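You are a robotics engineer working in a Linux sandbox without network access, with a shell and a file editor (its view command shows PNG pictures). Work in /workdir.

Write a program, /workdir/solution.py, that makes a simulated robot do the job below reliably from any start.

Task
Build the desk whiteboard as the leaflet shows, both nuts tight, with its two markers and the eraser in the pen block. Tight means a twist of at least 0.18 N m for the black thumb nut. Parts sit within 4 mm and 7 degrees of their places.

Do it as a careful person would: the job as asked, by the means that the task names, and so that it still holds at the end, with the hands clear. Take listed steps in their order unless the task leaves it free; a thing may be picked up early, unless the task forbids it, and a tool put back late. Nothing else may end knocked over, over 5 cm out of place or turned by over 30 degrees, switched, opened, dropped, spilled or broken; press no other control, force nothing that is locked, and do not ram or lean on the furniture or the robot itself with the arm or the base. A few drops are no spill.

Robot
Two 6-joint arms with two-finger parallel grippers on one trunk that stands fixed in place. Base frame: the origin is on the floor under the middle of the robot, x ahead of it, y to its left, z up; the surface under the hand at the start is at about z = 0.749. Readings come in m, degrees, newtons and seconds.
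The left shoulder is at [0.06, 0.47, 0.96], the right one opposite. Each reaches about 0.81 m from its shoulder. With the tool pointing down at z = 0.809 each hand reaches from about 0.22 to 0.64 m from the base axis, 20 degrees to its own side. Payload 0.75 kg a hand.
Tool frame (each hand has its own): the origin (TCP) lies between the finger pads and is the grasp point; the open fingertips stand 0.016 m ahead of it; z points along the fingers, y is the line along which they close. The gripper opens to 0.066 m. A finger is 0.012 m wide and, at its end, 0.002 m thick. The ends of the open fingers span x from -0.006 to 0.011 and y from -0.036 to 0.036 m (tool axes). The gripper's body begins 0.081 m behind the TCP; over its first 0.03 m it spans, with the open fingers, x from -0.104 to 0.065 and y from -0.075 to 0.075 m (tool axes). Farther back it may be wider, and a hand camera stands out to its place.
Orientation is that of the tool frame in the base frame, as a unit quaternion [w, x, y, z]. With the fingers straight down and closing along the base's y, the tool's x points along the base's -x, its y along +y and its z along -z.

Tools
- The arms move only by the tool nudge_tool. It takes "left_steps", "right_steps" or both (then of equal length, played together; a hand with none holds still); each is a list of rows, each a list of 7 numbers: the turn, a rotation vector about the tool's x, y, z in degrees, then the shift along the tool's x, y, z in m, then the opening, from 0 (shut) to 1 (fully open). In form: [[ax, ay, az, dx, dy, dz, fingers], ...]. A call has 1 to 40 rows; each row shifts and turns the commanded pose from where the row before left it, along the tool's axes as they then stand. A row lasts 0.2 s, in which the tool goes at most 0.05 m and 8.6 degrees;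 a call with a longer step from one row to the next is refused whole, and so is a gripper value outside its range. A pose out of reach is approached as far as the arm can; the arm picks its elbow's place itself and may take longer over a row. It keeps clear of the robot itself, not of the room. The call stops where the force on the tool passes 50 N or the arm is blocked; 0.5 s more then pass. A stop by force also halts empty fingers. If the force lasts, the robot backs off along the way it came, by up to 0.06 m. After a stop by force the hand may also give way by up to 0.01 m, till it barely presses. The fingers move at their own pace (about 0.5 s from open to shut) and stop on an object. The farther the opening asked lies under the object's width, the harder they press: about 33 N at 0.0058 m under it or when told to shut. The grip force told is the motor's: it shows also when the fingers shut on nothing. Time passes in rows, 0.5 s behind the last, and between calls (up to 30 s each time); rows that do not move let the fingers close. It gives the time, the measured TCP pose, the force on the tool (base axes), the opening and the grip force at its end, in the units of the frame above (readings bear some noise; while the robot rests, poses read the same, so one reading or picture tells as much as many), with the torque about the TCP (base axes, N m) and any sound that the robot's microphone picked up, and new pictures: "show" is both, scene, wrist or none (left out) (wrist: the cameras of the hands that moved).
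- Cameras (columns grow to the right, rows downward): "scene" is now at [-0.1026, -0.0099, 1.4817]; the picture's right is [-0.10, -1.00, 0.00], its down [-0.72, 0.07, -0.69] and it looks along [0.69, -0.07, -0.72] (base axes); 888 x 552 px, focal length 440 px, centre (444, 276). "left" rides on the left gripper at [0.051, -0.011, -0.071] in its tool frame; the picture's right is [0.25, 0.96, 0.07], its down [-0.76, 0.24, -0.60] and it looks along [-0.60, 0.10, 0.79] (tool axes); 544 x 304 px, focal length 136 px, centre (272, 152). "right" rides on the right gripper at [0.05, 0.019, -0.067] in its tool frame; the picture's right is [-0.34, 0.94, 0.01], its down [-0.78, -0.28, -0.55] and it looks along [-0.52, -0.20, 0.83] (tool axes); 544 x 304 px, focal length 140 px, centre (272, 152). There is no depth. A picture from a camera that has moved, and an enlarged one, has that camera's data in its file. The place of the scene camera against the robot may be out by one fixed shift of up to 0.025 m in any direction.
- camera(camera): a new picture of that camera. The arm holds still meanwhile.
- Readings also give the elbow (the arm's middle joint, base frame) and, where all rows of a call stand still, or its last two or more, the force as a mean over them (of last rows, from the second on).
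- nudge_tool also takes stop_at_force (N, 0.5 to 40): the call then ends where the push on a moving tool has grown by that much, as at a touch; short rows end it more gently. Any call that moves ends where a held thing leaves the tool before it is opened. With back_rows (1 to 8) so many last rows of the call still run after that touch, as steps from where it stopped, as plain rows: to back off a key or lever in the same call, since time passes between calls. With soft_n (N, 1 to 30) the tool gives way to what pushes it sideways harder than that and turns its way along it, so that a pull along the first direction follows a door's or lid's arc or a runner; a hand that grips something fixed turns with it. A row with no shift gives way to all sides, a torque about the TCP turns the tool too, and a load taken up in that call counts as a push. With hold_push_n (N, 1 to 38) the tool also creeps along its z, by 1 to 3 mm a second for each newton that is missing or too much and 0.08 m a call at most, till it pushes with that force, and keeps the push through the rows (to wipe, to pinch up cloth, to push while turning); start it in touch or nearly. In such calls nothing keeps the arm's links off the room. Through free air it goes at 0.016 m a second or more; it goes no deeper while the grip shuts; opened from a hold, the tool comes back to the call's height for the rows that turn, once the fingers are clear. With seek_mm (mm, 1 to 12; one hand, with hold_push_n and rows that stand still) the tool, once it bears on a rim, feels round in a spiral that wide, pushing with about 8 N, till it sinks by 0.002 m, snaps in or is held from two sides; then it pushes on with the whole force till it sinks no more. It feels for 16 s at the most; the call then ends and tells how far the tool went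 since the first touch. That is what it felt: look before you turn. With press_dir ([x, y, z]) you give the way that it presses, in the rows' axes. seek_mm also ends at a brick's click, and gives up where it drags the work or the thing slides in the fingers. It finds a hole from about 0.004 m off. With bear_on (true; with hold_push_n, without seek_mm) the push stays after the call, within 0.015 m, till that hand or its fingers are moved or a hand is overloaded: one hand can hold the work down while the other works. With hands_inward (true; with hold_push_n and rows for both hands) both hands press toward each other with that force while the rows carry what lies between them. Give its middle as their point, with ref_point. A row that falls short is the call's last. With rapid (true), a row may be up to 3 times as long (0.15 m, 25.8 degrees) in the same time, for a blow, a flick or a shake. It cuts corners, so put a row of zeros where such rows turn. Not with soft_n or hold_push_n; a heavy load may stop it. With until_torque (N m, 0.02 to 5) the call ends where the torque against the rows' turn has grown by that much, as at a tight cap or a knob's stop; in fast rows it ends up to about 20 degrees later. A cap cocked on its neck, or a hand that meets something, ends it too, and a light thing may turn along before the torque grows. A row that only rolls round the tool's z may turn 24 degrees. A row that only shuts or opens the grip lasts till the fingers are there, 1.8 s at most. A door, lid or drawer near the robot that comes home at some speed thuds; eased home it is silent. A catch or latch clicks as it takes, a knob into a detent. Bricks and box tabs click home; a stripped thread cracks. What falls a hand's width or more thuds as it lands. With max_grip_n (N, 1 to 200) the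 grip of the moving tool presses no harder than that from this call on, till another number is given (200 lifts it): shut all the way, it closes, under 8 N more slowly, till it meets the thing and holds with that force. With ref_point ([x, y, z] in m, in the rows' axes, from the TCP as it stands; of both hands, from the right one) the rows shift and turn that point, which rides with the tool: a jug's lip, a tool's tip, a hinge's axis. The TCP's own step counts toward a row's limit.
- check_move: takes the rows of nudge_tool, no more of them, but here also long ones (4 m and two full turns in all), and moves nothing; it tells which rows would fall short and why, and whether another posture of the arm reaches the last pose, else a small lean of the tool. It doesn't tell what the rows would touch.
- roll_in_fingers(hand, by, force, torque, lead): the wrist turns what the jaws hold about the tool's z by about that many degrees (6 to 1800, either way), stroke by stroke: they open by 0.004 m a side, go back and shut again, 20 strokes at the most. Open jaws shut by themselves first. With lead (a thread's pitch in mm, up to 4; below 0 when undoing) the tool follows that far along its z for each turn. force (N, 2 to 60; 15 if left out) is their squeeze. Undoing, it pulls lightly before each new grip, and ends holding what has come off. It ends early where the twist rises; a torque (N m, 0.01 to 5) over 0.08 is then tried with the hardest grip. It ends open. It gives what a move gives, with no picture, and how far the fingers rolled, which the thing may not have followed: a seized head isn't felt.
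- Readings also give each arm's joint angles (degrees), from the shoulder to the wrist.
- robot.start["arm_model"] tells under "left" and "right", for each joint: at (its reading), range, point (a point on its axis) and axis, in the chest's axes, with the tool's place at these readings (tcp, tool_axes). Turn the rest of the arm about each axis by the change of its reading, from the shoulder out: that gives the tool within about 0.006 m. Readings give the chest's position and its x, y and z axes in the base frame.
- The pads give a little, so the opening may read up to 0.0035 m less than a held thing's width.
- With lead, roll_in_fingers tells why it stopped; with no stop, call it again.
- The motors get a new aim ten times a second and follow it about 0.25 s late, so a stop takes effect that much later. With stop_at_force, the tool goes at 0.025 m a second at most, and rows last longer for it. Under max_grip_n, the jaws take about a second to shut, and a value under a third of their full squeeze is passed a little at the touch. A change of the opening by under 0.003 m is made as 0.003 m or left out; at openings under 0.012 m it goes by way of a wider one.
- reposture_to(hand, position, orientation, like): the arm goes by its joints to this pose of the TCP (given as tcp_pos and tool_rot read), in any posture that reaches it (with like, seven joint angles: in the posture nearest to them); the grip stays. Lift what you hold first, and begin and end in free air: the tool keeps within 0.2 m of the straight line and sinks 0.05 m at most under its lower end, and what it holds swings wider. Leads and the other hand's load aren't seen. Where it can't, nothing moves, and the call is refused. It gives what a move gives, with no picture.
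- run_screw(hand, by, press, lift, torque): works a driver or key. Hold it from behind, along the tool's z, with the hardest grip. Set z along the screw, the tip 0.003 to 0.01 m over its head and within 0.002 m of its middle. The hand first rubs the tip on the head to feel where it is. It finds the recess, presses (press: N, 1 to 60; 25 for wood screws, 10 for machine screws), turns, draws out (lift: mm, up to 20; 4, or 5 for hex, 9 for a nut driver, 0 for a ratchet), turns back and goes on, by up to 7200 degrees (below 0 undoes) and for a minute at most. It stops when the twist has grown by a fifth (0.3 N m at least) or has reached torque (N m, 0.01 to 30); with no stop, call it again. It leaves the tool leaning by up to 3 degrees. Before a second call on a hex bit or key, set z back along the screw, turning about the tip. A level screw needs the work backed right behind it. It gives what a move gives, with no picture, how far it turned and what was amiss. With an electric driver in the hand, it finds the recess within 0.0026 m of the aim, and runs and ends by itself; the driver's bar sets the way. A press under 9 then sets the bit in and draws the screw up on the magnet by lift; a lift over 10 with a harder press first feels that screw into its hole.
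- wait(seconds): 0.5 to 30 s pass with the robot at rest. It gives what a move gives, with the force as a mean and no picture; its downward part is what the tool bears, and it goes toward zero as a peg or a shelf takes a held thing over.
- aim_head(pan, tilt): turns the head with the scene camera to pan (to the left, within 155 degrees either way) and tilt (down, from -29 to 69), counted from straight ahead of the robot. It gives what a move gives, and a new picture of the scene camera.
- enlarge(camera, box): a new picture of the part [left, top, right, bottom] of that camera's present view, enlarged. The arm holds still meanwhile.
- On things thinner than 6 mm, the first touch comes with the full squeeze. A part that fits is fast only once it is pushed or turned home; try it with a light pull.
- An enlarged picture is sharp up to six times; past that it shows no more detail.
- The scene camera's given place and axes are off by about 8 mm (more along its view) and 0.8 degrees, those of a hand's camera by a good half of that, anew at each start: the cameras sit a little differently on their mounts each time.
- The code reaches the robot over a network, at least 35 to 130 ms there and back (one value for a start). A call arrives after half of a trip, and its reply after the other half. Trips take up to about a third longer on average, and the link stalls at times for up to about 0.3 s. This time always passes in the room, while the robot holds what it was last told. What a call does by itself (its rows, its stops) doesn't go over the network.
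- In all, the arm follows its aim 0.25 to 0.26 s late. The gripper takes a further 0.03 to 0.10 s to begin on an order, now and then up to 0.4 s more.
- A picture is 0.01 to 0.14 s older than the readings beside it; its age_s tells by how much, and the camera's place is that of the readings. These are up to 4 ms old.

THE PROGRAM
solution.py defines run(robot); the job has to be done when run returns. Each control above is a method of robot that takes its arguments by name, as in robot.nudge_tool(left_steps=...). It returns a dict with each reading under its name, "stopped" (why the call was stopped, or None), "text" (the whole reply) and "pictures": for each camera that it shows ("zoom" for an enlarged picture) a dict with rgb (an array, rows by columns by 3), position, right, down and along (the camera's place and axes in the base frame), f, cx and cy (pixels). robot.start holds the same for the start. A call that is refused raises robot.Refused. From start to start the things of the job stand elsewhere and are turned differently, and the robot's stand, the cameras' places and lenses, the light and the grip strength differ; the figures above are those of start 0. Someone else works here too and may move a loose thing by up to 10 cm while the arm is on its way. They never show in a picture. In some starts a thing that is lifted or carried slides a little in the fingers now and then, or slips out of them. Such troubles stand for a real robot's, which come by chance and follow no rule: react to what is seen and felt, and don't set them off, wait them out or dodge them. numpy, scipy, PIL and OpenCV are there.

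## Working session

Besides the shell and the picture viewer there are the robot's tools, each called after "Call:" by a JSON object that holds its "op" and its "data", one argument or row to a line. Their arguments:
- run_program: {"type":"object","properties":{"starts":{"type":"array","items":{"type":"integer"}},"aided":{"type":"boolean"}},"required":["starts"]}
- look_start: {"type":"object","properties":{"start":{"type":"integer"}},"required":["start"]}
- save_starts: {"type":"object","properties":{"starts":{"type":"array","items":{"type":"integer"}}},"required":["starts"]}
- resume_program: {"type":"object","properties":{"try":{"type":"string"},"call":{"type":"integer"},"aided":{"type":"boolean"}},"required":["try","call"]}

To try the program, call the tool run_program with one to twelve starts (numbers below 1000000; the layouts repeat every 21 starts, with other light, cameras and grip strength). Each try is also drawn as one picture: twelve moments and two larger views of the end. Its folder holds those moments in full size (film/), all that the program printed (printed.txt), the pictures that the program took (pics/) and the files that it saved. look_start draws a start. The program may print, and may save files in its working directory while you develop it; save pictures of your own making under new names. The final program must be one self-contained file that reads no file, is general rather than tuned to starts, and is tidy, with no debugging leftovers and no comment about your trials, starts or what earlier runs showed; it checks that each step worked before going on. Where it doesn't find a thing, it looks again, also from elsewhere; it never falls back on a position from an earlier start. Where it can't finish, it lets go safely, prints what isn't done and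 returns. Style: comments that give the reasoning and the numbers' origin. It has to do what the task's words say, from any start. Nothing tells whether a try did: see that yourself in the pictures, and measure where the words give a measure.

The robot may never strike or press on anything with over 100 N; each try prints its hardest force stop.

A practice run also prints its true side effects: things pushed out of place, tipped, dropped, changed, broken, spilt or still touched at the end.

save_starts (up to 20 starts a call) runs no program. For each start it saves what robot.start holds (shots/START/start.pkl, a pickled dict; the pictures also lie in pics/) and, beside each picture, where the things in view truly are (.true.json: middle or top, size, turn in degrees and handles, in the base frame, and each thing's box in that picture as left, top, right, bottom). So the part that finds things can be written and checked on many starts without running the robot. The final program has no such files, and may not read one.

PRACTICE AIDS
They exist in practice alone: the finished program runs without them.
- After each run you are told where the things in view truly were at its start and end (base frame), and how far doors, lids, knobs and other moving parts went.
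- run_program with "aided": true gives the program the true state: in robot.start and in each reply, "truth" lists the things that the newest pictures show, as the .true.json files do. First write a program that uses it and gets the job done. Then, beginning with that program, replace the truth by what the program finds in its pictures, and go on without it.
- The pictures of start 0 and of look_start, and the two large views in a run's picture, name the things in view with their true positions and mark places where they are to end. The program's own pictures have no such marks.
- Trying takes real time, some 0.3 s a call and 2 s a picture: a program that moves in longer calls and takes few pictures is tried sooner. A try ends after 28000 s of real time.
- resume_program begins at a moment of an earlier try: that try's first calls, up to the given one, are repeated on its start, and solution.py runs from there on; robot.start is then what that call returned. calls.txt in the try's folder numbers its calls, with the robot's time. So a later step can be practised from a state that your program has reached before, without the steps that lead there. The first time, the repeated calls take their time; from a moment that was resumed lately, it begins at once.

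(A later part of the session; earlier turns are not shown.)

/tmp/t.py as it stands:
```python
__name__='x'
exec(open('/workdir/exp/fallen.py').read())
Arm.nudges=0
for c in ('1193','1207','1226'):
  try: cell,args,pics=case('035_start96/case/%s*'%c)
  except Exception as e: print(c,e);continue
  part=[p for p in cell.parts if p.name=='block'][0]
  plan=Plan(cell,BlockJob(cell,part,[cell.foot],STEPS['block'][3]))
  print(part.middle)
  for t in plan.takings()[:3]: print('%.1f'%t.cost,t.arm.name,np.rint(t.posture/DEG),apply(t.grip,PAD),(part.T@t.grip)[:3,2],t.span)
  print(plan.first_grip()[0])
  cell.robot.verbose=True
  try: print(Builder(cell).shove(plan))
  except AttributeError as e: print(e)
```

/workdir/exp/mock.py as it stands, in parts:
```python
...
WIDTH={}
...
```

```bash
cd /workdir && grep -n -B6 -A6 "SETBACK" runs/044_start168/out.txt | cut -c1-260; echo; grep -n -B6 -A6 "SETBACK" runs/044_start186/out.txt | cut -c1-260; grep -n "def command_any" -A32 src/e_arm.py
```

```text
851-[1289 t1926 w3186 c202]   build right 1.2 end [0. 0.] [ 45.  21. 128.  -6. -43.   4.]
852-[1290 t1928 w3189 c202]     refused [ 53.08  -2.48 101.51  52.18 -12.   -41.34]
853-[1290 t1928 w3189 c202]     refused [ 51.94  -7.84 105.17  46.09 -15.28 -33.62]
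854-[1290 t1928 w3190 c202]     refused [ 54.12   2.42  98.16  57.75  -9.   -48.4 ]
855-[1290 t1928 w3190 c202]     refused [ 51.94  -7.84 105.17  46.09 -15.28 -33.62]
856-Setback: the right wrist does not turn over
857:[1290 t1928 w3190 c202] SETBACK the right wrist does not turn over command_any:1046 < travel:1121 < go:1431 < bring:2833 < build_in:2979 < step:2998 < <lambda>:3129 < persist:3092
858-[1301 t1940 w3204 c203]     foot [-0.02  0.02 -0.  ] [ 2.28  1.53 -0.59] 0.74
859-[1301 t1940 w3205 c203]   build right 1.2 end [0. 0.] [ 45.  21. 128.  -6. -43.   4.]
860-[1308 t1951 w3216 c204]     usual 0.86 116 rare 0.86 116 merit 135.2 136.5 [ 0.01 -0.    0.05 -0.02  0.02 -0.  ]
861-[1308 t1951 w3216 c204]   fit survey hover sup 0.69 978 red marker 0.86 116 block 0.86 170 trim[-0.1  -1.97 -0.84 -0.58 -0.45 -0.28]
862-[1308 t1951 w3216 c204]     slid [-0.14  0.31  0.92  0.    0.15 -0.03] least 0.80
863-[1308 t1951 w3216 c204]     mates [-0.22 -0.29 -0.02 -0.05  0.01 -0.07]

227-[328 t432 w669 c97]   build right 3.2 end [8.   0.61] [  54.   33.   96. -135.   49. -124.]
228-[329 t438 w675 c97]     refused [ 57.3   14.44 106.52 -69.41  12.   -61.54]
229-[329 t438 w676 c97]     refused [ 57.33  14.84 105.9  -79.16  18.   -74.72]
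230-[329 t438 w676 c97]     refused [ 57.29  14.25 106.83 -64.53   9.   -54.96]
231-[329 t438 w676 c97]     refused [ 57.37  15.31 105.18 -90.53  25.   -90.09]
232-Setback: the right wrist does not turn over
233:[329 t438 w676 c97] SETBACK the right wrist does not turn over command_any:1046 < travel:1121 < go:1431 < bring:2833 < build_in:2979 < step:2998 < <lambda>:3129 < persist:3092
234-[340 t448 w694 c98]     foot [ 0.   -0.01  0.01] [ 0.25 -0.07 -0.  ] 0.73
235-[340 t448 w697 c99]   search nut m 0.4 s 0.47 False  [ 33. 140.  29.] up [-0.09  1.    0.  ]
236-[340 t448 w701 c103]   build right 3.2 end [8.   0.61] [  54.   33.   96. -135.   49. -124.]
237-[348 t464 w721 c104]     usual 0.86 268 rare 0.85 268 merit 159.0 158.1 [-0.07 -0.04 -0.07 -0.11  0.12  0.07]
238-[348 t464 w721 c104]   fit survey hover sup 0.84 514 rail 0.86 268 post 0.86 181 post 0.74 123 trim[-1.02 -0.26 -0.46 -0.02 -0.16 -0.01]
239-[348 t464 w721 c104]     slid [-0.26  0.01  0.57 -0.37 -0.46 -0.73] least 0.76
141:    def command_any(self, postures):
142-        """Go to the first of these postures that the robot finds a way to."""
143-        for q in postures:
144-            try:
145-                self.command(self.aim_for(q))
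146-                return q
147-            except self.robot.Refused:
148-                self.robot.say("    refused", q / DEG)  #DEV
149-                continue
150-        raise Setback(f"the {self.name} wrist does not turn over")
151-
152-    def heed(self, reply):
153-        self.note(reply)
154-        if reply["stopped"]:
155-            self.aim = self.wish = self.read
156-            self.lost_track = True
157-            if self.way_out is None:
158-                self.way_out = up(back(self.hand.T, 30), 30)
159-            raise Stopped(f"the {self.name} arm was stopped: {reply['stopped']}")
160-
161-    def relax(self):
162-        """Command the posture that the arm has, so that it presses on nothing."""
163-        self.bias, self.drive, self.wish = np.zeros(6), np.zeros(6), self.read
164-        self.command(self.aim_for(self.q))
165-
166-    def aim_for(self, q):
167-        """The command that brings the joints to q next, against friction and sag."""
168-        wish = q - self.zero
169-        self.drive = np.clip(self.drive + (wish - self.wish) / (0.1 * DEG), -1, 1)
170-        self.wish = wish
171-        load = burden(wish)
172-        return wish + (STICK + RUB * np.abs(load)) * self.drive - SAG * load - self.bias
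173-
```

```bash
cd /workdir && grep -n "backdrop" src/*.py | cut -c1-170; cat x.sh; cat strip.py; cat exp/devrun.py | head -90
```

```text
src/c_kit.py:130:        self.backdrop = None    # a panorama from before it last moved
src/f_cell.py:115:        self.parts, self.calibration, self.backdrop = [], None, None
src/g_finding.py:82:    With a backdrop they are those of a fallen part instead: wherever the picture has changed, also on top of things."""
src/g_finding.py:87:    def __init__(self, cell, picture, known, backdrop=None):
src/g_finding.py:88:        self.picture, self.fallen, eye = picture, bool(backdrop), picture.camera.T[:3, 3]
src/g_finding.py:100:        self.fresh = backdrop.changes(picture) if backdrop else np.ones_like(self.covered)
src/g_finding.py:276:def search(cell, part, picture, area, backdrop=None):
src/g_finding.py:279:    known, heap = cell.occluders(), [body for body in cell.resting() if backdrop and body.name != part.name]
src/g_finding.py:281:    if backdrop:
src/g_finding.py:282:        clues = Clues(cell, picture, [body for body in known if body not in heap], backdrop)
src/g_finding.py:286:    part.found = merit > (8 if part.recipe is post_shape else 2.2) and support > (0.33 if backdrop and merit > 15 else 0.42)
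src/g_finding.py:392:                part.backdrop = part.backdrop or cell.backdrop
src/g_finding.py:398:            search(cell, part, picture, area_about(cell, part, 190) if part.recipe is post_shape else DESK, part.backdrop)
src/g_finding.py:401:    cell.backdrop = Backdrop(picture)
src/g_finding.py:484:    part.found, part.haunts, part.backdrop = True, [], cell.backdrop
cat src/[a-k]_*.py exp/devrun.py exp/hook.py exp/$1.py > solution.py
python3 -c "import ast;ast.parse(open('solution.py').read())"
# python3 strip.py -> tidy solution.py
import glob,re
s=''.join(open(f).read() for f in sorted(glob.glob('/workdir/src/[a-k]_*.py')))
s=''.join(l for l in s.splitlines(True) if not l.rstrip().endswith('#DEV'))
compile(s,'s','exec');assert not re.search(r'DEV|\.say\(|fitlog|globals\(|traceback|pickle|\.tag\b|self\.log\(',s),re.findall(r'.*(?:DEV|\.say\(|fitlog|globals\(|traceback|pickle|\.tag\b|self\.log\().*',s)
import sys
open(sys.argv[1] if sys.argv[1:] else '/workdir/solution.py','w').write(s)

import pickle,time,os,json,sys,traceback,glob
np.set_printoptions(precision=2,suppress=True,linewidth=200)
def draw(fit,pic,k=1,gamma=0.7):
    im=np.clip(255*(pic.rgb[...,::-1]/255.)**gamma,0,255).astype(np.uint8);im=cv2.resize(im,None,fx=k,fy=k,interpolation=cv2.INTER_CUBIC)
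    for p in (fit.probes if fit else []):
        if p.picture is pic:
            for uv,a in zip(p.uv,p.agreement()):
                cv2.circle(im,tuple(int(x) for x in np.rint(((uv+.5)*k-.5)*8)),8,(0,255,0) if a>.5 else (0,200,255) if a>.2 else (0,0,255),-1,cv2.LINE_AA,3)
    return im
def tw(A,B): return twist_between(A,B)*[1,1,1,1/DEG,1/DEG,1/DEG]
class Logged:
    def __init__(s,robot):
        s._r=robot;s.start=robot.start;s.Refused=robot.Refused;s.log=[];s.tag='';s.extra={};s.out=open('out.txt','w');s.t=0;s.truth=[];s.t0=time.time();s.base=0;s.cell=None
        os.makedirs('fit',exist_ok=True)
    def say(s,*a):
        print('[%d t%.0f w%.0f c%.0f]'%(s.base+len(s.log),s.t,time.time()-s.t0,time.process_time()),*a,file=s.out);s.out.flush()
    def fitlog(s,tag,fit,pics,text='',big=False):
        if fit: s.say('  fit',tag,'sup %.2f %d'%fit.support(),text)
        if big: return cv2.imwrite('fit/%04d_%s.jpg'%(s.base+len(s.log),tag),draw(fit,pics[0]))
        ims=[draw(fit,p) for p in pics];ims=[cv2.resize(i,(700,int(700*i.shape[0]/i.shape[1])),interpolation=cv2.INTER_AREA if i.shape[1]>700 else cv2.INTER_CUBIC) for i in ims]
        G=np.zeros((436*((len(ims)+1)//2),1400 if len(ims)>1 else 700,3),np.uint8)
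        for k,i in enumerate(ims): G[k//2*436:k//2*436+min(436,i.shape[0]),k%2*700:k%2*700+700]=i[:436]
        cv2.imwrite('fit/%04d_%s.jpg'%(s.base+len(s.log),tag.replace(' ','_')),G,[cv2.IMWRITE_JPEG_QUALITY,85])
    def __getattr__(s,name):
        f=getattr(s._r,name)
        def call(**k):
            t0=time.time();r=f(**k);s.t=r.get('t',s.t);s.last=r
            s.log.append(dict(n=s.base+len(s.log)+1,name=name,tag=s.tag,args=k,extra=dict(s.extra),r={a:b for a,b in r.items() if a!='pictures'},dt=time.time()-t0,pics={c:{a:b for a,b in p.items() if a!='rgb'} for c,p in r.get('pictures',{}).items()}))
            if r.get('truth'): s.truth=r['truth']
            odd=[l for l in r['text'].split('\n') if l and not l.startswith(('t:','left_','right_','chest','head pan','left joints','right joints','taken')) and 'of its own' not in l]
            if odd: s.say('  !!',name,odd)
            return r
        return call
    def save(s): pickle.dump(({a:({c:{x:y for x,y in p.items() if x!='rgb'} for c,p in b.items()} if a=='pictures' else b) for a,b in s.start.items()},s.log),open('log.pkl','wb'))
    def checkpoint(s,cell,tag):
        class P(pickle.Pickler):
            def persistent_id(_,o):
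                if o is s: return 'robot'
                n=getattr(o,'__name__',None) if callable(o) else None
                if isinstance(n,str) and globals().get(n) is o and getattr(o,'__module__',None)==Body.__module__: return n
        P(open('state_%s_%d.pkl'%(tag.replace(' ','_'),s.base+len(s.log)),'wb')).dump(cell);s.save()
    def restore(s,path):
        class U(pickle.Unpickler):
            def persistent_load(_,n): return s if n=='robot' else globals()[n]
        s.base=int(path.split('_')[-1][:-4]);return U(open(path,'rb')).load()
KIND={'grooved post':'post','cross rail':'rail','cork strip':'cork','white panel':'panel','top bar':'bar','yellow sign':'sign','pen block':'block','slim blue marker':'marker','slim red marker':'marker','green eraser':'eraser','black thumb nut':'nut'}
def true_pose(t):
    return pose([t['centre'][0]*1e3,t['centre'][1]*1e3,t['foot_top_z'][0]*1e3],rz((t['yaw']+(-90 if 'post' in t['name'] else 90))*DEG))
def cheat(cell,T):
    f=[t for t in T if 'foot' in t['name']][0];sc=[t for t in T if 'framing' in t['name']][0]['size'][0]/.76
    E=cell.eye.T;cell.rescale(sc);cell.board.T=true_pose(f);cell.eye.T=E
    for t in T:
        if t['name'] in KIND and t['tilt']<2:
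            k=KIND[t['name']];p=Part(t['name'].replace('slim ','') if k=='marker' else k,globals()[k+'_shape'],sc,cell.board);p.T=true_pose(t);p.found=True;cell.parts.append(p)
MERITS=[];real_run=globals().get('run')
def run(robot):
    R=Logged(robot);g=globals();g['print']=lambda *a,**k:(__builtins__['print'] if isinstance(__builtins__,dict) else __builtins__.print)(*a,**{'file':R.out,**k})
    try: main(R)
    except Exception as e: R.say('CRASH',repr(e),' < '.join('%s:%d'%(f.name,f.lineno) for f in traceback.extract_tb(e.__traceback__)[::-1]))
    R.say('END');R.save()
def resume(R,pattern,only=None):
    b=R.restore(glob.glob('/workdir/runs/'+pattern)[0])
    if not b.done: b.persist(b.clear_the_back)
    for name in [n for n in STEPS if n not in b.done][:only]:
        R.say('=====',name);b.persist(lambda:b.step(name));R.checkpoint(b,name)
```

```bash
cd /workdir && cat all.sh ms.sh; wc -l exp/mock.py; grep -n "solution\|import" exp/mock.py | head -20
```

```text
export OMP_NUM_THREADS=1
echo ${@:-0 1 2 3 4 5 6 7 8 9 10 11 12 34 14 15 16 17 18 19} | tr ' ' '\n' | xargs -P2 -n1 python3 /workdir/exp/mock.py
for i in ${@:-0 1 2 3 4 5 6 7 8 9 10 11 12 34 14 15 16 17 18 19}; do echo -n "$i $(cat /tmp/mock$i/pose 2>/dev/null): $(grep -c ===== /tmp/mock$i/out.txt) ho$(grep -c 'hand over' /tmp/mock$i/out.txt) as$(grep -c 'aside' /tmp/mock$i/out.txt) sw$(grep swing /tmp/mock$i/out.txt | awk '{printf " %s/%s",$7,$9}') $(tail -1 /tmp/mock$i/out.txt | cut -d' ' -f4) | "; grep 'SETBACK\|CRASH' /tmp/mock$i/out.txt | cut -c1-200 | head -1; done
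50 exp/mock.py
1:# kinematic stand-in: python3 exp/mock.py START  (runs solution.py with blind fits)
2:import sys,os,pickle,glob
4:exec(compile(open('/workdir/solution.py').read(),'/workdir/solution.py','exec'))
12:    import copy;TR=copy.deepcopy(TR);G=np.random.default_rng(N);f=copy.deepcopy([t for t in TR if 'foot' in t['name']][0])
```

```bash
cd /workdir && cat exp/mock.py; cat exp/full.py; cat src/k_run.py
```

```text
# kinematic stand-in: python3 exp/mock.py START  (runs solution.py with blind fits)
import sys,os,pickle,glob
N=int(sys.argv[1]);n=N%100;os.makedirs('/tmp/mock%d'%N,exist_ok=True);os.chdir('/tmp/mock%d'%N)
exec(compile(open('/workdir/solution.py').read(),'/workdir/solution.py','exec'))
MOCK=True
S=pickle.load(open('/workdir/shots/%d/start.pkl'%n,'rb'))
s0,L0=pickle.load(open('/workdir/data/col/%d/log.pkl'%(42+n%21),'rb'));TR=[]
for r in [s0]+[l['r'] for l in L0]:
    for t in r.get('truth',[]):
        if 'size' in t and not any(t['name']==u['name'] and t['centre']==u['centre'] for u in TR): TR.append(t)
if N>=100:
    import copy;TR=copy.deepcopy(TR);G=np.random.default_rng(N);f=copy.deepcopy([t for t in TR if 'foot' in t['name']][0])
    while 1:
        x,y,a=G.uniform((.435,-.165,-7),(.58,.135,7));da=a-f['yaw']-90
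        C=[np.r_[x,y,0]+rz(da*DEG)@(np.array(t['centre'])-[*f['centre'][:2],0]) for t in TR]
        if all(.225<c[0]<.7 for c,t in zip(C,TR) if t['name'] in KIND): break
    for t,c in zip(TR,C): t['centre']=c.tolist();t['yaw']+=da
    open('pose','w').write('%.0f,%.0f,%.0f'%(x*1e3,y*1e3,a))
S['truth']=TR
class Mock:
    class Refused(Exception): pass
    def __init__(s):
        s.start=S;s.A={k:Arm(s,k) for k in ('left','right')};s.q={k:a.aim for k,a in s.A.items()};s.g={k:.066 for k in s.A};s.t=0;s.r=dict(s.q)
    def rep(s,**k):
        r=dict(stopped=None,text='',t=s.t,truth=TR,pictures={});r.update(k)
        for h,a in s.A.items():
            T=forward(a.nominal,s.r[h]);x,y,z,w=Rotation.from_matrix(T[:3,:3]).as_quat()
            r.update({h+'_tcp_pos':T[:3,3]/1e3,h+'_tool_rot':[w,x,y,z],h+'_joint angles':a.to_readings(s.r[h]),h+'_finger_gap':s.g[h],h+'_ft_force':[0,0,0],h+'_ft_torque':[0,0,0]})
        return r
    def to(s,h,q): s.q[h]=q;g=burden(q);m=q+SAG*g;B=STICK+RUB*abs(g);s.r[h]=np.clip(s.r[h],m-B,m+B)
    def nudge_tool(s,**k):
        for h,a in s.A.items():
            for r in k.get(h+'_steps',[]):
                assert norm(r[:3])<8.6 and norm(r[3:6])<.05 and 0<=r[6]<=1,r
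                s.to(h,backward(a.nominal,forward(a.nominal,s.q[h])@pose(np.array(r[3:6])*1e3,rotation(np.array(r[:3])*DEG)),np.sign(s.q[h][4])));s.t+=.2
                s.g[h]=max(r[6]*.066,WIDTH.get(h,0)/1e3)
        s.t+=.6;return s.rep()
    def reposture_to(s,hand,position,orientation,like): s.to(hand,s.A[hand].from_readings(like));s.t+=1.5;return s.rep()
    def aim_head(s,**k): return s.rep(pictures=S['pictures'])
    def wait(s,seconds): s.t+=seconds;return s.rep()
    def camera(s,camera): return dict(text='',pictures={camera:S['pictures'][camera]})
    def enlarge(s,camera,box):
        p=dict(S['pictures'][camera]);z=p['rgb'].shape[1]/(box[2]-box[0]);p.update(f=p['f']*z,cx=(p['cx']-box[0])*z,cy=(p['cy']-box[1])*z);return dict(text='',pictures={'zoom':p})
WIDTH={}
def _search(self,reach): self.offsets=np.zeros((len(self.uv),5));self.trust=np.full((len(self.uv),5),.75)
Probes.search=_search;colour_share=lambda *a:1
Logged.fitlog=lambda s,tag,fit,pics,text='':s.say('  fit',tag,fit and fit.support(),text)
Logged.checkpoint=lambda *a:None
if os.path.exists('/workdir/exp/mockx.py'): exec(open('/workdir/exp/mockx.py').read())
run(Mock())
def main(R): real_run(R)


def get_bearings(cell):
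    """Clear the view, find the board and the parts, and learn how the arms' readings are off."""
    if not cell.board.found:
        for arm in cell.arms:
            arm.relax()
            arm.follow(arm.line(up(arm.hand.T, max(1080 - arm.hand.T[2, 3], 0)), 25))
        for arm in cell.arms:
            cell.park(arm)
        # Straight ahead the whole desk is in view; a second try looks from a little aside.
        reply = cell.robot.aim_head(pan=RANDOM.uniform(-4, 4), tilt=45)
        cell.eye.T = told = camera_pose(reply["pictures"]["scene"])
        first_look(cell)
        cell.calibration = Calibration(cell, told)
    for arm in cell.arms:
        cell.tour(arm)
    for part in cell.parts:
        if not part.found:
            seek(cell, part, 4)


def run(robot):
    cell = Cell(robot)
    builder = Builder(cell)
    try:
        builder.persist(lambda: get_bearings(cell), 3)
        robot.checkpoint(builder, "cal")  #DEV
        builder.persist(builder.clear_the_back)
        for name in STEPS:
            robot.say("=====", name)  #DEV
            builder.persist(lambda: builder.step(name))
            robot.checkpoint(builder, name)  #DEV
        print("The whiteboard is built.")
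    except (Setback, robot.Refused) as trouble:
        print(f"Giving up, as {trouble}. Not done:", ", ".join(name for name in STEPS if name not in builder.done))
        try:
            builder.persist(builder.clear_hands, 4)
        except (Setback, robot.Refused) as trouble:
            print("The hands could not be cleared, as", trouble)
```

```bash
cd /workdir && grep -n "#DEV" src/*.py | grep -v "\.say(\|fitlog(" | cut -c1-220; echo; grep -c "#DEV" src/*.py
```

```text
src/b_fitting.py:177:    globals().get("SCORES", []).append(best[0])  #DEV
src/e_arm.py:81:        self.force = np.array(reply[self.name + "_ft_force"])  #DEV
src/g_finding.py:179:            globals().get("COUNTS", []).append(len(T))  #DEV
src/g_finding.py:239:    globals().get("MERITS", []).append([(round(r[0], 1), round(r[1].support()[0], 2)) for r in results])  #DEV
src/g_finding.py:269:        globals().get("TRACE", []).append((leaning, clues.fallen, round(merit, 1), round(fit.support()[0], 2), np.rint(part.middle)))  #DEV
src/g_finding.py:444:    cell.robot.tag = "look"  #DEV
src/h_plan.py:277:        direct = min(option[0] for option in options)  #DEV
src/j_work.py:33:    def log(self, arm, tag, job=None):  #DEV
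src/j_work.py:49:        self.log(arm, "near")  #DEV
src/j_work.py:53:        self.log(arm, "at")  #DEV
src/j_work.py:60:        globals().get("WIDTH", {})[arm.name] = width  #DEV
src/j_work.py:62:        self.log(arm, "shut on %.1f" % width)  #DEV
src/j_work.py:74:        globals().get("WIDTH", {})[arm.name] = 0  #DEV
src/j_work.py:77:        self.log(arm, "pre")  #DEV
src/j_work.py:78:        cell.robot.tag = "take"  #DEV
src/j_work.py:90:            self.log(arm, "under")  #DEV
src/j_work.py:95:        self.log(arm, "lifted")  #DEV
src/j_work.py:114:        before = part.local  #DEV
src/j_work.py:127:        self.cell.robot.tag = "held"  #DEV
src/j_work.py:135:        globals().get("WIDTH", {})[taker.name] = 0  #DEV
src/j_work.py:138:        self.log(taker, "pre")  #DEV
src/j_work.py:139:        cell.robot.tag = "over"  #DEV
src/j_work.py:155:        mates = [m.T for m in job.mates]  #DEV
src/j_work.py:172:        self.log(arm, "near", job)  #DEV
src/j_work.py:173:        self.cell.robot.tag = "near"  #DEV
src/j_work.py:176:        self.log(arm, "entry", job)  #DEV
src/j_work.py:178:        self.log(arm, "to %.0f" % height, job)  #DEV
src/j_work.py:186:                self.cell.robot.tag = "inside"  #DEV
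src/j_work.py:188:                self.log(arm, "inside?", job)  #DEV
src/j_work.py:203:            self.log(arm, "to %.0f" % height, job)  #DEV
src/j_work.py:216:        self.cell.robot.tag = "splay"  #DEV
src/j_work.py:247:            self.log(arm, "pressed", job)  #DEV
src/j_work.py:254:        self.log(arm, "wiggle", job)  #DEV
src/j_work.py:269:        cell.robot.tag = "seated"  #DEV
src/j_work.py:297:        self.log(arm, "open")  #DEV
src/j_work.py:309:            self.log(arm, "turns %d sq %.0f h %.1f twist %.3f" % (steps, squeeze, height, torque - idle.get(steps, torque)))  #DEV
src/j_work.py:330:                cell.robot.tag = "nut"  #DEV
src/j_work.py:379:            cell.robot.tag = "hover"  #DEV
src/j_work.py:445:        self.log(arm, "unload")  #DEV
src/j_work.py:482:        globals().get("WIDTH", {})[arm.name] = 0  #DEV
src/j_work.py:486:            self.log(arm, "shoving")  #DEV
src/k_run.py:28:        robot.checkpoint(builder, "cal")  #DEV
src/k_run.py:33:            robot.checkpoint(builder, name)  #DEV

src/a_geometry.py:0
src/b_fitting.py:1
src/c_kit.py:0
src/d_kinematics.py:0
src/e_arm.py:3
src/f_cell.py:5
src/g_finding.py:11
src/h_plan.py:2
src/i_jobs.py:0
src/j_work.py:48
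src/k_run.py:3
src/kin0.py:0
src/plot.py:0
```

```bash
cd /workdir && python3 strip.py /tmp/tidy.py && python3 exp/lint.py /tmp/tidy.py c; wc /tmp/tidy.py; cat /tmp/tidy.py exp/devrun.py exp/hook.py exp/full.py > solution.py; time sh all.sh 3 12; for i in 3 12; do tail -5 /tmp/mock$i/out.txt | cut -c1-200; done
```

```text
unused local entry side
long lines [] over120 36
1 """Build the desk whiteboard with two arms, in the order of its leaflet.

The parts go together with about a millimetre of play, while the hands lie s
177 """The edges of a bar along y, from the corners in a quarter of its plan. Those that run along y are bevelled."""
279 # millimetres and degrees, so all that has to be exact is measured by laying
311 # the framing board's tones in it; measured when it shows
445 # Several bodies are seldom all guessed right at once: keep some as they are, and try the others anew.
455 """Moves the bodies in priors ({body: covariance}) till the shapes of seen match the pictures."""
509 # The kit, measured from enlarged pictures. All parts share one scale, a few
510 # percent off these figures, which is measured anew on the board. Each part's
567 # the tongues that run in the grooves
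654 # and ranges are those of robot.start["arm_model"].
741 # The gripper, measured from pictures and checked against the figures of the task.
856 """Joint-space corners from start to goal, or None.

    free(a, b) tells whether a straight leg is clear; exits(q) suggests first steps away from an 
901 # its command. Degrees per N m, degrees, degrees per N m: fitted to commands against readings, they
920 """A step did not work; the caller may try it another way."""
1141 """Shares of a way for about that many rows at full speed, with a soft start and end."""
1153 """Board pose, scale and each arm's errors, from where the cameras saw themselves against the board."""
1215 """The board has been pushed: against it, all that the cameras saw before has moved by this."""
1972 # a part is brought this high over where it goes in, and measured there
2208 # A long part is measured best when it lies across the scene camera's view.
2335 """Rails, cork and panel run down the grooves of both posts."""
2440 # turns after which a nut has to be down: five of thread, and three for finding its start and for slip
2450 # N: the grip that runs a nut down; it slips before the twist could do harm
2464 # tries at fetching each part from behind the foot
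2618 """Whether a slat's end has run down beside its groove. That prises the posts' tops over 10 mm apart."""
2897 # An earlier try has left it on its way in, or in its place after all.
2921 """One try at a step of the leaflet, from where the last try has left it."""
2956 # What can't be fetched in three tries may still be had later, with fewer parts in the way.
3038 # Straight ahead the whole desk is in view; a second try looks from a little aside.
  3064  20353 156669 /tmp/tidy.py
Setback: the left fingers shut to 0.0 mm on a part of 17.9 mm
Setback: the left fingers shut to 0.0 mm on a part of 17.9 mm
Setback: the left fingers shut to 0.0 mm on a part of 17.9 mm
Giving up, as the left fingers shut to 0.0 mm on a part of 17.9 mm. Not done: left post, right post, lower rail, cork, upper rail, panel, bar, sign, left nut, right nut, block, eraser, blue marker, re
[146 t305 w14 c14] END
Setback: the left fingers shut to 0.0 mm on a part of 17.0 mm
Setback: the left fingers shut to 0.0 mm on a part of 17.0 mm
Setback: the left fingers shut to 0.0 mm on a part of 17.0 mm
Giving up, as the left fingers shut to 0.0 mm on a part of 17.0 mm. Not done: left post, right post, lower rail, cork, upper rail, panel, bar, sign, left nut, right nut, block, eraser, blue marker, re
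[113 t219 w9 c10] END
real	0m15.364s
user	0m22.539s
sys	0m1.427s
```

```bash
cd /workdir && sed -n 1,60p /tmp/tidy.py
```

```text
"""Build the desk whiteboard with two arms, in the order of its leaflet.

The parts go together with about a millimetre of play, while the hands lie some millimetres and degrees off
their readings. So the program keeps one model of the board, the parts, the arms and the cameras, and
corrects it by laying the model's edges over new pictures:

1. The scene camera finds the framing board and the parts. Each hand's camera then looks at the board from
   ten postures, which tells that arm's errors.
2. Parts that the finished frame would hide are fetched to the front.
3. For each step of the leaflet the part is looked at from close by, taken up, passed to the other hand if
   need be, measured in the fingers and over its place, put in, and seen to sit there.
4. Each nut is turned down in strokes till the wrist reads well over the twist that the task asks for.

A check that fails raises Setback. The hands are then cleared, the desk is looked over anew and the step is
tried again. If it keeps failing, what is held is set down and the steps that are left are printed.
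"""
import collections
import itertools
import math

import cv2
import numpy as np
from scipy.spatial.transform import Rotation

cv2.setNumThreads(1)

# ----------------------------------------------------------------------------
# Geometry. Lengths are in mm and angles in radians, except at the robot's
# interface. A pose is a 4x4 matrix; a twist is (shift, rotation vector) in
# world axes, about the origin of the pose that it is applied to.
# ----------------------------------------------------------------------------
DEG = math.pi / 180
EX, EY, EZ = np.eye(3)


def rx(a):
    c, s = math.cos(a), math.sin(a)
    return np.array([[1.0, 0, 0], [0, c, -s], [0, s, c]])


def ry(a):
    c, s = math.cos(a), math.sin(a)
    return np.array([[c, 0, s], [0, 1.0, 0], [-s, 0, c]])


def rz(a):
    c, s = math.cos(a), math.sin(a)
    return np.array([[c, -s, 0], [s, c, 0], [0, 0, 1.0]])


def rotation(v):
    return cv2.Rodrigues(np.asarray(v, float))[0]


def rotation_vector(R):
    return Rotation.from_matrix(R).as_rotvec()


def unit(v):
    return v / (np.linalg.norm(v, axis=-1, keepdims=True) + 1e-12)
```

```bash
cd /workdir && cat > xt.sh <<'E'
# tidy code + only the WIDTH dev lines, for the mock
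cat src/[a-k]_*.py | awk '!/#DEV *$/ || /WIDTH/' > /tmp/t.py; cat /tmp/t.py exp/devrun.py exp/hook.py exp/full.py > solution.py
E
sh xt.sh; time sh all.sh 3 12; for i in 3 12; do tail -5 /tmp/mock$i/out.txt | cut -c1-200; done; grep -n "def entry" -A14 src/*.py | head -60
```

```text
The nut is down; its last strokes read up to 0.40 N m.
The nut is down; its last strokes read up to 0.40 N m.
The whiteboard is built.
[475 t924 w42 c40] END
The nut is down; its last strokes read up to 0.40 N m.
The nut is down; its last strokes read up to 0.40 N m.
The whiteboard is built.
[470 t925 w49 c49] END
src/i_jobs.py:43:    def entry(self, end, side):
src/i_jobs.py-44-        """The way down to a height on which the part meets its mates: pairs of height and side step."""
src/i_jobs.py-45-        return [(height, np.eye(4)) for height in np.linspace(self.depth + 3, end, 7)]
src/i_jobs.py-46-
src/i_jobs.py-47-    def bearer(self):
src/i_jobs.py-48-        return self.mates[0]
src/i_jobs.py-49-
src/i_jobs.py-50-    def keys(self, T):
src/i_jobs.py-51-        return apply(T, self.cell.scale * np.array(self.KEYS, float))
src/i_jobs.py-52-
src/i_jobs.py-53-    def height(self):
src/i_jobs.py-54-        """How high the part's highest key is over its seat."""
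src/i_jobs.py-55-        return (self.keys(self.part.T) - self.keys(self.seat(0)))[:, 2].max()
src/i_jobs.py-56-
src/i_jobs.py-57-    def apparent_height(self):
--
src/i_jobs.py:110:    def entry(self, end, side):
src/i_jobs.py-111-        # The end on one side goes in first. It then takes its post along as far as the other end needs.
src/i_jobs.py-112-        first, second = self.STEPS_ASIDE + np.array(SIDES) * self.splay() / 2
src/i_jobs.py-113-        stations = np.array([(10, first, 3.2), (-2.5, first, 3.2), (-2.5, first, 3.2), (-2.5, second, 3.2),
src/i_jobs.py-114-                             (end - self.depth, second, 2), (end - self.depth, 0, 0)])
src/i_jobs.py-115-        rows = np.array([np.interp(range(17), (0, 4, 6, 9, 13, 16), column) for column in stations.T]).T
src/i_jobs.py-116-        return [(self.depth + z, pose(side * y * EY, rx(-side * roll * DEG))) for z, y, roll in rows]
src/i_jobs.py-117-
src/i_jobs.py-118-
src/i_jobs.py-119-class PanelJob(SlatJob):
src/i_jobs.py-120-    SLIDES, PITCHES = range(0, 57, 8), (0,)
src/i_jobs.py-121-
src/i_jobs.py-122-
src/i_jobs.py-123-class BarJob(SlatJob):
src/i_jobs.py-124-    DEPTH, SLIDES, PITCHES, KEYS = POST_LENGTH - POST_BODY, (0, 14), (0,), [(0, side * STUD_Y, 0) for side in SIDES]
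--
src/i_jobs.py:127:    def entry(self, end, side):
src/i_jobs.py-128-        # Each hole has 1.5 mm of play, so both ends go on at once if the studs are the right way apart.
src/i_jobs.py-129-        return super().entry(end, side) if abs(self.splay()) > 2 else Job.entry(self, end, side)
src/i_jobs.py-130-
src/i_jobs.py-131-
src/i_jobs.py-132-class SignJob(Job):
src/i_jobs.py-133-    DEPTH, SLIDES, GENTLE, KEYS = PEG, (0, 3), 1.5, [(0, side * 30, 0) for side in SIDES]
src/i_jobs.py-134-
src/i_jobs.py-135-
src/i_jobs.py-136-class NutJob(Job):
src/i_jobs.py-137-    """A nut slides half way down its stud; there the thread begins."""
src/i_jobs.py-138-
src/i_jobs.py-139-    THREAD = 5.0
src/i_jobs.py-140-    DEPTH, PRESS = POST_LENGTH - POST_BODY - BAR - THREAD, 3.0
src/i_jobs.py-141-    turns = hard_turns = 0.0       # that the fingers have made on it; and of these, with all their force once it was down
real	0m50.079s
user	1m26.257s
sys	0m3.349s
```

```bash
cd /workdir && grep -v "#DEV *$" src/j_work.py | sed -n 1,330p
```

```text
# ----------------------------------------------------------------------------
# The handwork.
# ----------------------------------------------------------------------------
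PITCH = 1.0         # of the studs' thread
DOWN = 8.0          # turns after which a nut has to be down: five of thread, and three for finding its start and for slip
EMPTY = 2.0         # fingers shut closer than this hold nothing: the thinnest parts read 5 mm
# How a part may be set down: where (x0, x1, y0, y1, z), the attitude that it is let go in, the one that it comes to
# rest in, and the cost. From the foot's plate or the sign's holder a nut can be taken with a flatter hand than from
# the board. And it rights itself from a tilt, which spares the hand a lean that it has no room for.
ON_BOARD, ON_PLATE, ON_HOLDER = (-200, 60, -300, 300, 0), (-50, -35, -135, 135, PLATE), (-188, -188, -178, -162, 14)
SETTINGS = [(ON_BOARD, R, R, 10 * (R is not STANDING)) for R in (STANDING, LYING, LYING.T, UPSIDE_DOWN)]
NUT_SETTINGS = ([(area, STANDING, STANDING, 0) for area in (ON_BOARD, ON_PLATE, ON_HOLDER)]
                + [(ON_BOARD, ry(30 * DEG), STANDING, 3), (ON_BOARD, LYING, LYING, 25), (ON_BOARD, UPSIDE_DOWN, UPSIDE_DOWN, 25)])
TIGHT = 0.21        # N m: the 0.18 that the task asks for, and the reading's usual error on top
LIGHT = 17.0        # N: the grip that runs a nut down; it slips before the twist could do harm
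FIRM = 0.3          # what the nuts are given where the pads grip well enough


def grip_doubt(arm, mm, degrees, tilt=1.4):
    """Between the fingertips a part can slide and swing, but hardly shift across them or tilt."""
    tilt = min(tilt, 0.5 * degrees)
    return doubt_about(arm.load, arm.hand.T @ pose(PAD), spread([mm, 0.6, mm], [tilt, degrees, 0.7 * tilt]))


class Builder:
    def __init__(self, cell):
        self.cell, self.done, self.job = cell, {}, None
        self.failures = 0                       # setbacks since a part was last taken up
        self.fetches = collections.Counter()    # tries at fetching each part from behind the foot


    def holder(self, part):
        return next((arm for arm in self.cell.arms if arm.load is part), None)

    def reach_for(self, arm, T, span):
        """Bring the open fingers from their stand-off to this pose, round a part of that span."""
        def good():
            miss = twist_between(T, arm.hand.T)
            return norm(miss[:3] @ T[:3, :3] / (2.2, 1.5, 2.2)) < 1 and norm(miss[3:]) < 1.2 * DEG

        def passes():
            return abs(twist_between(T, arm.hand.T)[:3] @ T[:3, 1]) < max((arm.opening - span) / 2 - 3, 1)

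        arm.follow(arm.line(back(T, 20)), 0.4)
        if not passes():
            arm.arrive(back(T, 20), 6 * T[:3, 2], passes, 3)
        arm.follow(arm.line(T, 6), 0.35)
        if arm.lag() > 9:
            raise Setback(f"the {arm.name} fingers have met something")
        if not good():
            arm.arrive(T, 6 * T[:3, 2], good, 3)

    def shut_on(self, arm, width, span):
        arm.grip(0)
        if not max(width - 3.5, EMPTY) < arm.gap < span + 2.5:
            raise Setback(f"the {arm.name} fingers shut to {arm.gap:.1f} mm on a part of {width:.1f} mm")

    def take(self, plan):
        cell, part = self.cell, plan.part
        _, taking = plan.first_grip()
        if not taking:
            raise Setback(f"no grip on the {part.name} leads to its place")
        _, arm, q, grip, square, width, span, opening, _, run_up, lift = taking
        cell.park(arm.twin)
        arm.opening = opening
        part.bad_grips.append(part.T @ grip)      # till it has proved good
        cell.go(arm, q)
        before = part.T
        fit = cell.survey({part: lying_doubt(part, 1.2)},
                          [(arm.camera, None), (arm.camera, corners(part), 3), (cell.eye, corners(part), 5)])
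        if fit.least_support(part) < 0.38:
            part.T = before
            raise Setback(f"the {part.name} is no longer where it was")
        T, lowest = part.T @ grip, corners(part)[:, 2].min()
        self.reach_for(arm, shifted(T, run_up), span)
        if run_up.any():
            arm.follow(arm.line(T, 4))
        self.shut_on(arm, width, span)
        part.attach(arm.hand)
        arm.load, arm.way_out, self.failures = part, up(T, lift), 0
        arm.follow(arm.line(arm.way_out, 6), 0.5)
        if span > width + 1:
            # The gap tells how far the part has turned square to the fingers; the pads give by about 1 mm.
            turn = twist_between(part.local, inverse(square) @ grip @ part.local)
            share = 1 if run_up.any() else np.clip((span - 1 - arm.gap) / (span - width), 0, 0.8)
            part.local = twisted(part.local, share * turn)
            self.check_grip(arm, (3, 20, 10))
        self.check_grip(arm)
        # If it has slid in the fingers, it is not yet out of its holder.
        short = lowest + plan.job.lift - corners(part)[:, 2].min()
        if short > 10:
            arm.way_out = up(arm.way_out, min(short, 40))
            arm.follow(arm.line(arm.way_out, 6))
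            self.check_grip(arm)
        part.bad_grips, part.mirages = [], []

    def measure_load(self, arm, doubt, views, mates=()):
        """See how a part sits in the fingers; it may have slid."""
        part = arm.load
        for mm, degrees in ((5, 7), (14, 12)):
            fit = self.cell.survey({part: grip_doubt(arm, *doubt), **dict(mates)}, views, {part: grip_doubt(arm, mm, degrees)})
            if arm.gap < EMPTY:
                raise Setback(f"the {part.name} has slipped out of the fingers")
            if any(fit.least_support(mate) < 0.27 for mate in mates):
                raise Setback(f"what takes the {part.name} has moved")
            if fit.least_support(part) > 0.38:
                return
        raise Setback(f"the {part.name} is not to be made out in the fingers")

    def check_grip(self, arm, doubt=(0.6, 3)):
        self.measure_load(arm, doubt, [(arm.camera, corners(arm.load), 3), (self.cell.eye, corners(arm.load), 5)])

    def hand_over(self, plan, giver, grip, width, postures):
        cell, part, taker = self.cell, giver.load, giver.twin
        cell.go(giver, postures[0])
        taker.opening = min(width + ROOMY, OPEN)
        self.check_grip(giver)
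        cell.go(taker, backward(taker.base, part.T @ plan.stand_off(grip, width), np.sign(postures[1][4])))
        self.measure_load(giver, (1, 1), [(camera, corners(part), 4) for camera in (taker.camera, giver.camera, cell.eye)])
        self.reach_for(taker, part.T @ grip, width)
        self.shut_on(taker, width, width)
        giver.note(cell.robot.wait(seconds=0.5))
        taker.load = part
        self.let_go(plan, giver, taker.hand, ROOMY)
        cell.park(giver)
        self.check_grip(taker)

    def aim_at_seat(self, job, arm, mm, degrees):
        cell, part = self.cell, job.part
        spots = np.stack([job.keys(part.T), job.keys(job.seat(job.depth))], 1)
        spots = [spots] if np.ptp(spots, axis=0).max() < 100 else spots
        views = [(arm.camera, None)] + [(camera, around(s, 22), 6) for s in spots for camera in (arm.camera, cell.eye)
                                        if camera.lens.shows(s).any()]
        self.measure_load(arm, (mm, degrees), views, job.loose_mates())
        self.follow_posts()

    def follow_posts(self):
        for job in self.done.values():
            if isinstance(job, SlatJob):
                job.part.T = job.seat(0)
            elif isinstance(job, PostJob):
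                job.part.T = pose(job.seat(0)[:3, 3], job.part.T[:3, :3])

    def enter(self, job, arm, tool, height, side):
        """Bring the part from over its place into its mates, down to that height; tells whether it went in."""
        way = job.entry(height, side)
        over = tool(way[0][0] + 7, way[0][1])
        arm.follow(arm.line(up(over, 8)) + arm.line(over, 5, up(over, 8)), 0.4)
        self.aim_at_seat(job, arm, 0.6, 0.6)
        arm.arrive(tool(*way[0]), -7 * EZ, lambda: job.sideways(way[0][1]) < 1)
        arm.follow([arm.posture(tool(*row)) for row in way[1:]])
        for radius in (0, 2, 3, 4.5):
            if radius:
                # Pressed hard on an edge it would not slide, so the push is eased meanwhile.
                self.wiggle(job, arm, tool(max(height, job.height() - 4)), radius)
                arm.follow(arm.line(tool(height), 4))
            # That the hand has come down proves nothing yet: the part may have given way in the fingers.
            if job.height() < height + 4.5:
                self.aim_at_seat(job, arm, 1.0, 1.5)
                if job.height() < height + 3.5:
                    return job.sideways() < 4
        return False

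    def slide(self, job, arm, tool, height, low, pitch):
        """Go on down from that height to low; tells whether the part got there."""
        def behind():
            return arm.hand.T[2, 3] - forward(arm.root, arm.planned)[2, 3]

        while height > low:
            heights = np.linspace(height, max(low, height - 20), 6)
            height = heights[-1]
            arm.squeeze = WEAK if pitch and height < low + job.TIPPING else FULL
            arm.follow([arm.posture(tool(h)) for h in heights[1:]])
            for radius in (2, 3, 4):
                if behind() > 3.5:
                    self.wiggle(job, arm, tool(height + max(0, behind() - 6)), radius)
                    arm.follow(arm.line(tool(height), 4))
            if behind() > 5 and height > low + 12:
                return False
        return not self.wedged(job)

    def wedged(self, job):
        """Whether a slat's end has run down beside its groove. That prises the posts' tops over 10 mm apart."""
        if type(job) not in (SlatJob, PanelJob):
            return False
        self.cell.survey(job.loose_mates(), [(self.cell.eye, around(np.vstack([corners(post) for post in job.mates]), 15))],
                         {post: spread(0.3, [2.5, 0.8, 1]) for post in job.mates})
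        return job.splay() > 8.5

    def lower(self, job, arm, low, pitch):
        """Bring the part from over its place down to low over its seat."""
        def tool(height, step=np.eye(4)):
            return job.guide(height, low, pitch) @ step @ inverse(job.part.local)

        height = max(low, job.depth - 10)
        for side in (1, -1, 1):
            try:
                if self.enter(job, arm, tool, height, side) and self.slide(job, arm, tool, height, low, pitch):
                    break
            except Stopped:
                if arm.gap < EMPTY:
                    raise
                arm.relax()
            arm.follow([arm.posture(tool(h)) for h in np.arange(min(job.height(), job.depth), job.depth + 16, 5)])
            arm.grip(0)
            follow_foot(self.cell)
            self.aim_at_seat(job, arm, 1.5, 2.5)
        else:
            raise Setback(f"the {job.part.name} does not go in")
        if low == 0 and not pitch:
            # Pressing from a leaning hand also pushes the foot along, so it is done only as far as needed.
            arm.follow(arm.line(tool(-2.5), 4))
            if job.height() > 1.3:
                arm.follow(arm.line(tool(-job.PRESS), 4))

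    def wiggle(self, job, arm, T, radius):
        """Circle about a pose. A part that hangs on an edge of its lead-in then passes over its hole."""
        swell = np.minimum(1, 3 * np.sin(np.linspace(0, math.pi, 18)[1:]))
        axes = radius * self.cell.foot.T[:3, :3] * job.WIGGLE
        arm.follow([arm.posture(shifted(T, s * axes @ rz(0.8 * k) @ EX)) for k, s in enumerate(swell)])

    def insert(self, plan, arm, end):
        self.lower(plan.job, arm, *end)
        self.let_go(plan, arm, plan.job.bearer(), SNUG)
        self.cell.park(arm)

    def sits(self, job, height=0.0):
        """Whether the scene camera shows the part down to that height. If not, it hangs higher or is lost."""
        def down():
            # The task allows 4 mm.
            return any(-job.THREAD - 3.5 < seen < height + 3.5 for seen in (job.height(), job.apparent_height()))

        cell, part, mates = self.cell, job.part, job.loose_mates()
        follow_foot(cell)
        part.T = job.seat(height)
        views = [(cell.eye, around(corners(part), 30))] + [(cell.eye, corners(mate)) for mate in mates]
        shows = evident(cell, part, cell.survey({part: spread([0.7, 0.7, 2], [0.7, 0.7, 0.4]), **mates}, views))
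        if not (shows and down()):
            way = [job.seat(h) for h in np.arange(-job.THREAD, job.depth + 8, 4)]
            picture = cell.snap(cell.eye, around(np.vstack([apply(T, part.shape.corners) for T in way]), 20))
            shares = [colour_share(cell, part, T, picture) for T in way]
            way = [T for T, share in zip(way, shares) if share >= 0.8 * max(shares)]
            _, fit = best_pose(part, way, [picture], cell.occluders(), lambda _: spread([0.7, 0.7, 1.5], [2, 0.7, 0.4]))
            shows = evident(cell, part, fit)
        self.follow_posts()
        if not shows:
            part.lose()
        return shows and down() and not self.wedged(job)

    def let_go(self, plan, arm, bearer, wider):
        part, grip = arm.load, inverse(arm.load.local)
        away = inverse(grip) @ plan.stand_off(grip, arm.gap)
        part.attach(bearer)
        arm.load = None
        # Ease off first, or the hand would spring on as the fingers open.
        if arm.lag() > 3:
            arm.follow(arm.line(arm.hand.T))
        arm.way_out = forward(arm.root, arm.planned) @ away
        arm.grip(arm.gap + wider)
        arm.follow(arm.line(arm.way_out, 10))

    def tighten(self, job):
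        """Turn a nut down, stroke by stroke.

        The grip is a slip clutch, good for 0.01 to 0.02 N m per newton; it is raised till the twist is enough."""
        def stroke(steps, opening):
            way = job.seat(height) @ swing[:steps + 1]
            arm.squeeze, arm.way_out = squeeze, None
            arm.follow(gently(arm.posture(way)), opening=opening)
            torque, arm.squeeze, arm.way_out = arm.torque[2], FULL, back(way[-1])
            if arm.gap < 22 * cell.scale or arm.lag() > 14:
                raise Setback("the fingers are off the nut")
            arm.follow(gently(arm.posture(way[::-1])), 0.2, wide)
            arm.way_out = back(way[0])
            return torque

        cell, nut, wide = self.cell, job.part, 26 * self.cell.scale + ROOMY
        measured, nut.T = nut.T, job.seat(-job.THREAD)
        arm, swing, q = best_swing(cell, nut, wide)
        nut.T, arm.opening = measured, wide
        cell.go(arm, q)
        # Slipping fingers roll off the nut by 2 mm a step. So over the last stretch the strokes are short,
        # the more so if the hand lies flat or the fingers have come off before.
        short, stretch = (4, 0.3) if swing[0][2, 2] < -0.6 and not job.turns else (2, 1.0)
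        idle, twists, squeeze, height, limit = {}, [0.0], LIGHT, 0.0, max(job.turns, DOWN) + 3
            if n % 6 == 0:
                arm.refresh()
                follow_foot(cell)
                views = [(arm.camera, None)] + [(camera, around(nut.middle, 35)) for camera in (arm.camera, cell.eye)]
                if cell.survey({nut: spread([0.3, 0.3, 2], 0.5), **job.loose_mates()}, views).support(nut)[0] < 0.38:
                    raise Setback("the nut is not where it was")
                height = job.height()
                arm.follow(arm.line(job.seat(height) @ swing[0]), 0.4)
            down = twists[-1] > 0.1 or job.turns > DOWN
            steps = min(short, len(swing) - 1) if down or height < stretch - job.THREAD else len(swing) - 1
            if steps not in idle:
                idle[steps] = stroke(steps, wide)       # open fingers show how much of the torque is the joints' friction
            squeeze = min(squeeze * (1.25 if twists[-1] < FIRM else 1), FULL) if down else LIGHT
            twists.append(stroke(steps, 0.0) - idle[steps])
            turn = steps * SWING_STEP / 360
            job.turns, height = job.turns + turn, max(height - PITCH * turn, -job.THREAD)
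            nut.T = job.seat(height)
            # The gripper gives out at about 33 N, so past 60 there have been three strokes with all its force.
            tight = min(twists[-2:]) > FIRM or squeeze > 60 and sorted(twists[-4:])[-2] > TIGHT
            # A flat hand reads too little twist. But a nut that stays down through a whole turn of the hardest grip
            # has made that grip slip.
            job.hard_turns += turn * (squeeze > 33 and height < 1 - job.THREAD)
            if tight or job.hard_turns > 1:
                break
            if job.turns > limit:
                raise Setback("the nut does not come tight")
        arm.follow(arm.line(arm.way_out))
        cell.park(arm)
        if not self.sits(job, -job.THREAD):
            raise Setback("the nut is not down")
        print(f"The nut is down; its last strokes read up to {max(twists[-4:]):.2f} N m.")

    def bring(self, plan):
        cell, part = self.cell, plan.part
        if not self.holder(part):
            self.take(plan)
        for _ in range(7):
            arm = self.holder(part)
            cost, q, end = plan.rate_building(arm, plan.grips.turns @ inverse(part.local), arm.gap)
            k = np.argmin(cost + 0.3 * np.abs(q - arm.planned).max(1))
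            if not cost[k] < plan.building[arm.twin].min() + 9:
                onward = plan.onward(arm, inverse(part.local), arm.gap, True)
```

```bash
cd /workdir && python3 strip.py && python3 exp/lint.py solution.py | head -3 && grep -c "open(" solution.py; grep -n "open(" solution.py; cp solution.py bak/solution_tidy_045.py
```

```text
unused local entry side
long lines [] over120 36
0
```

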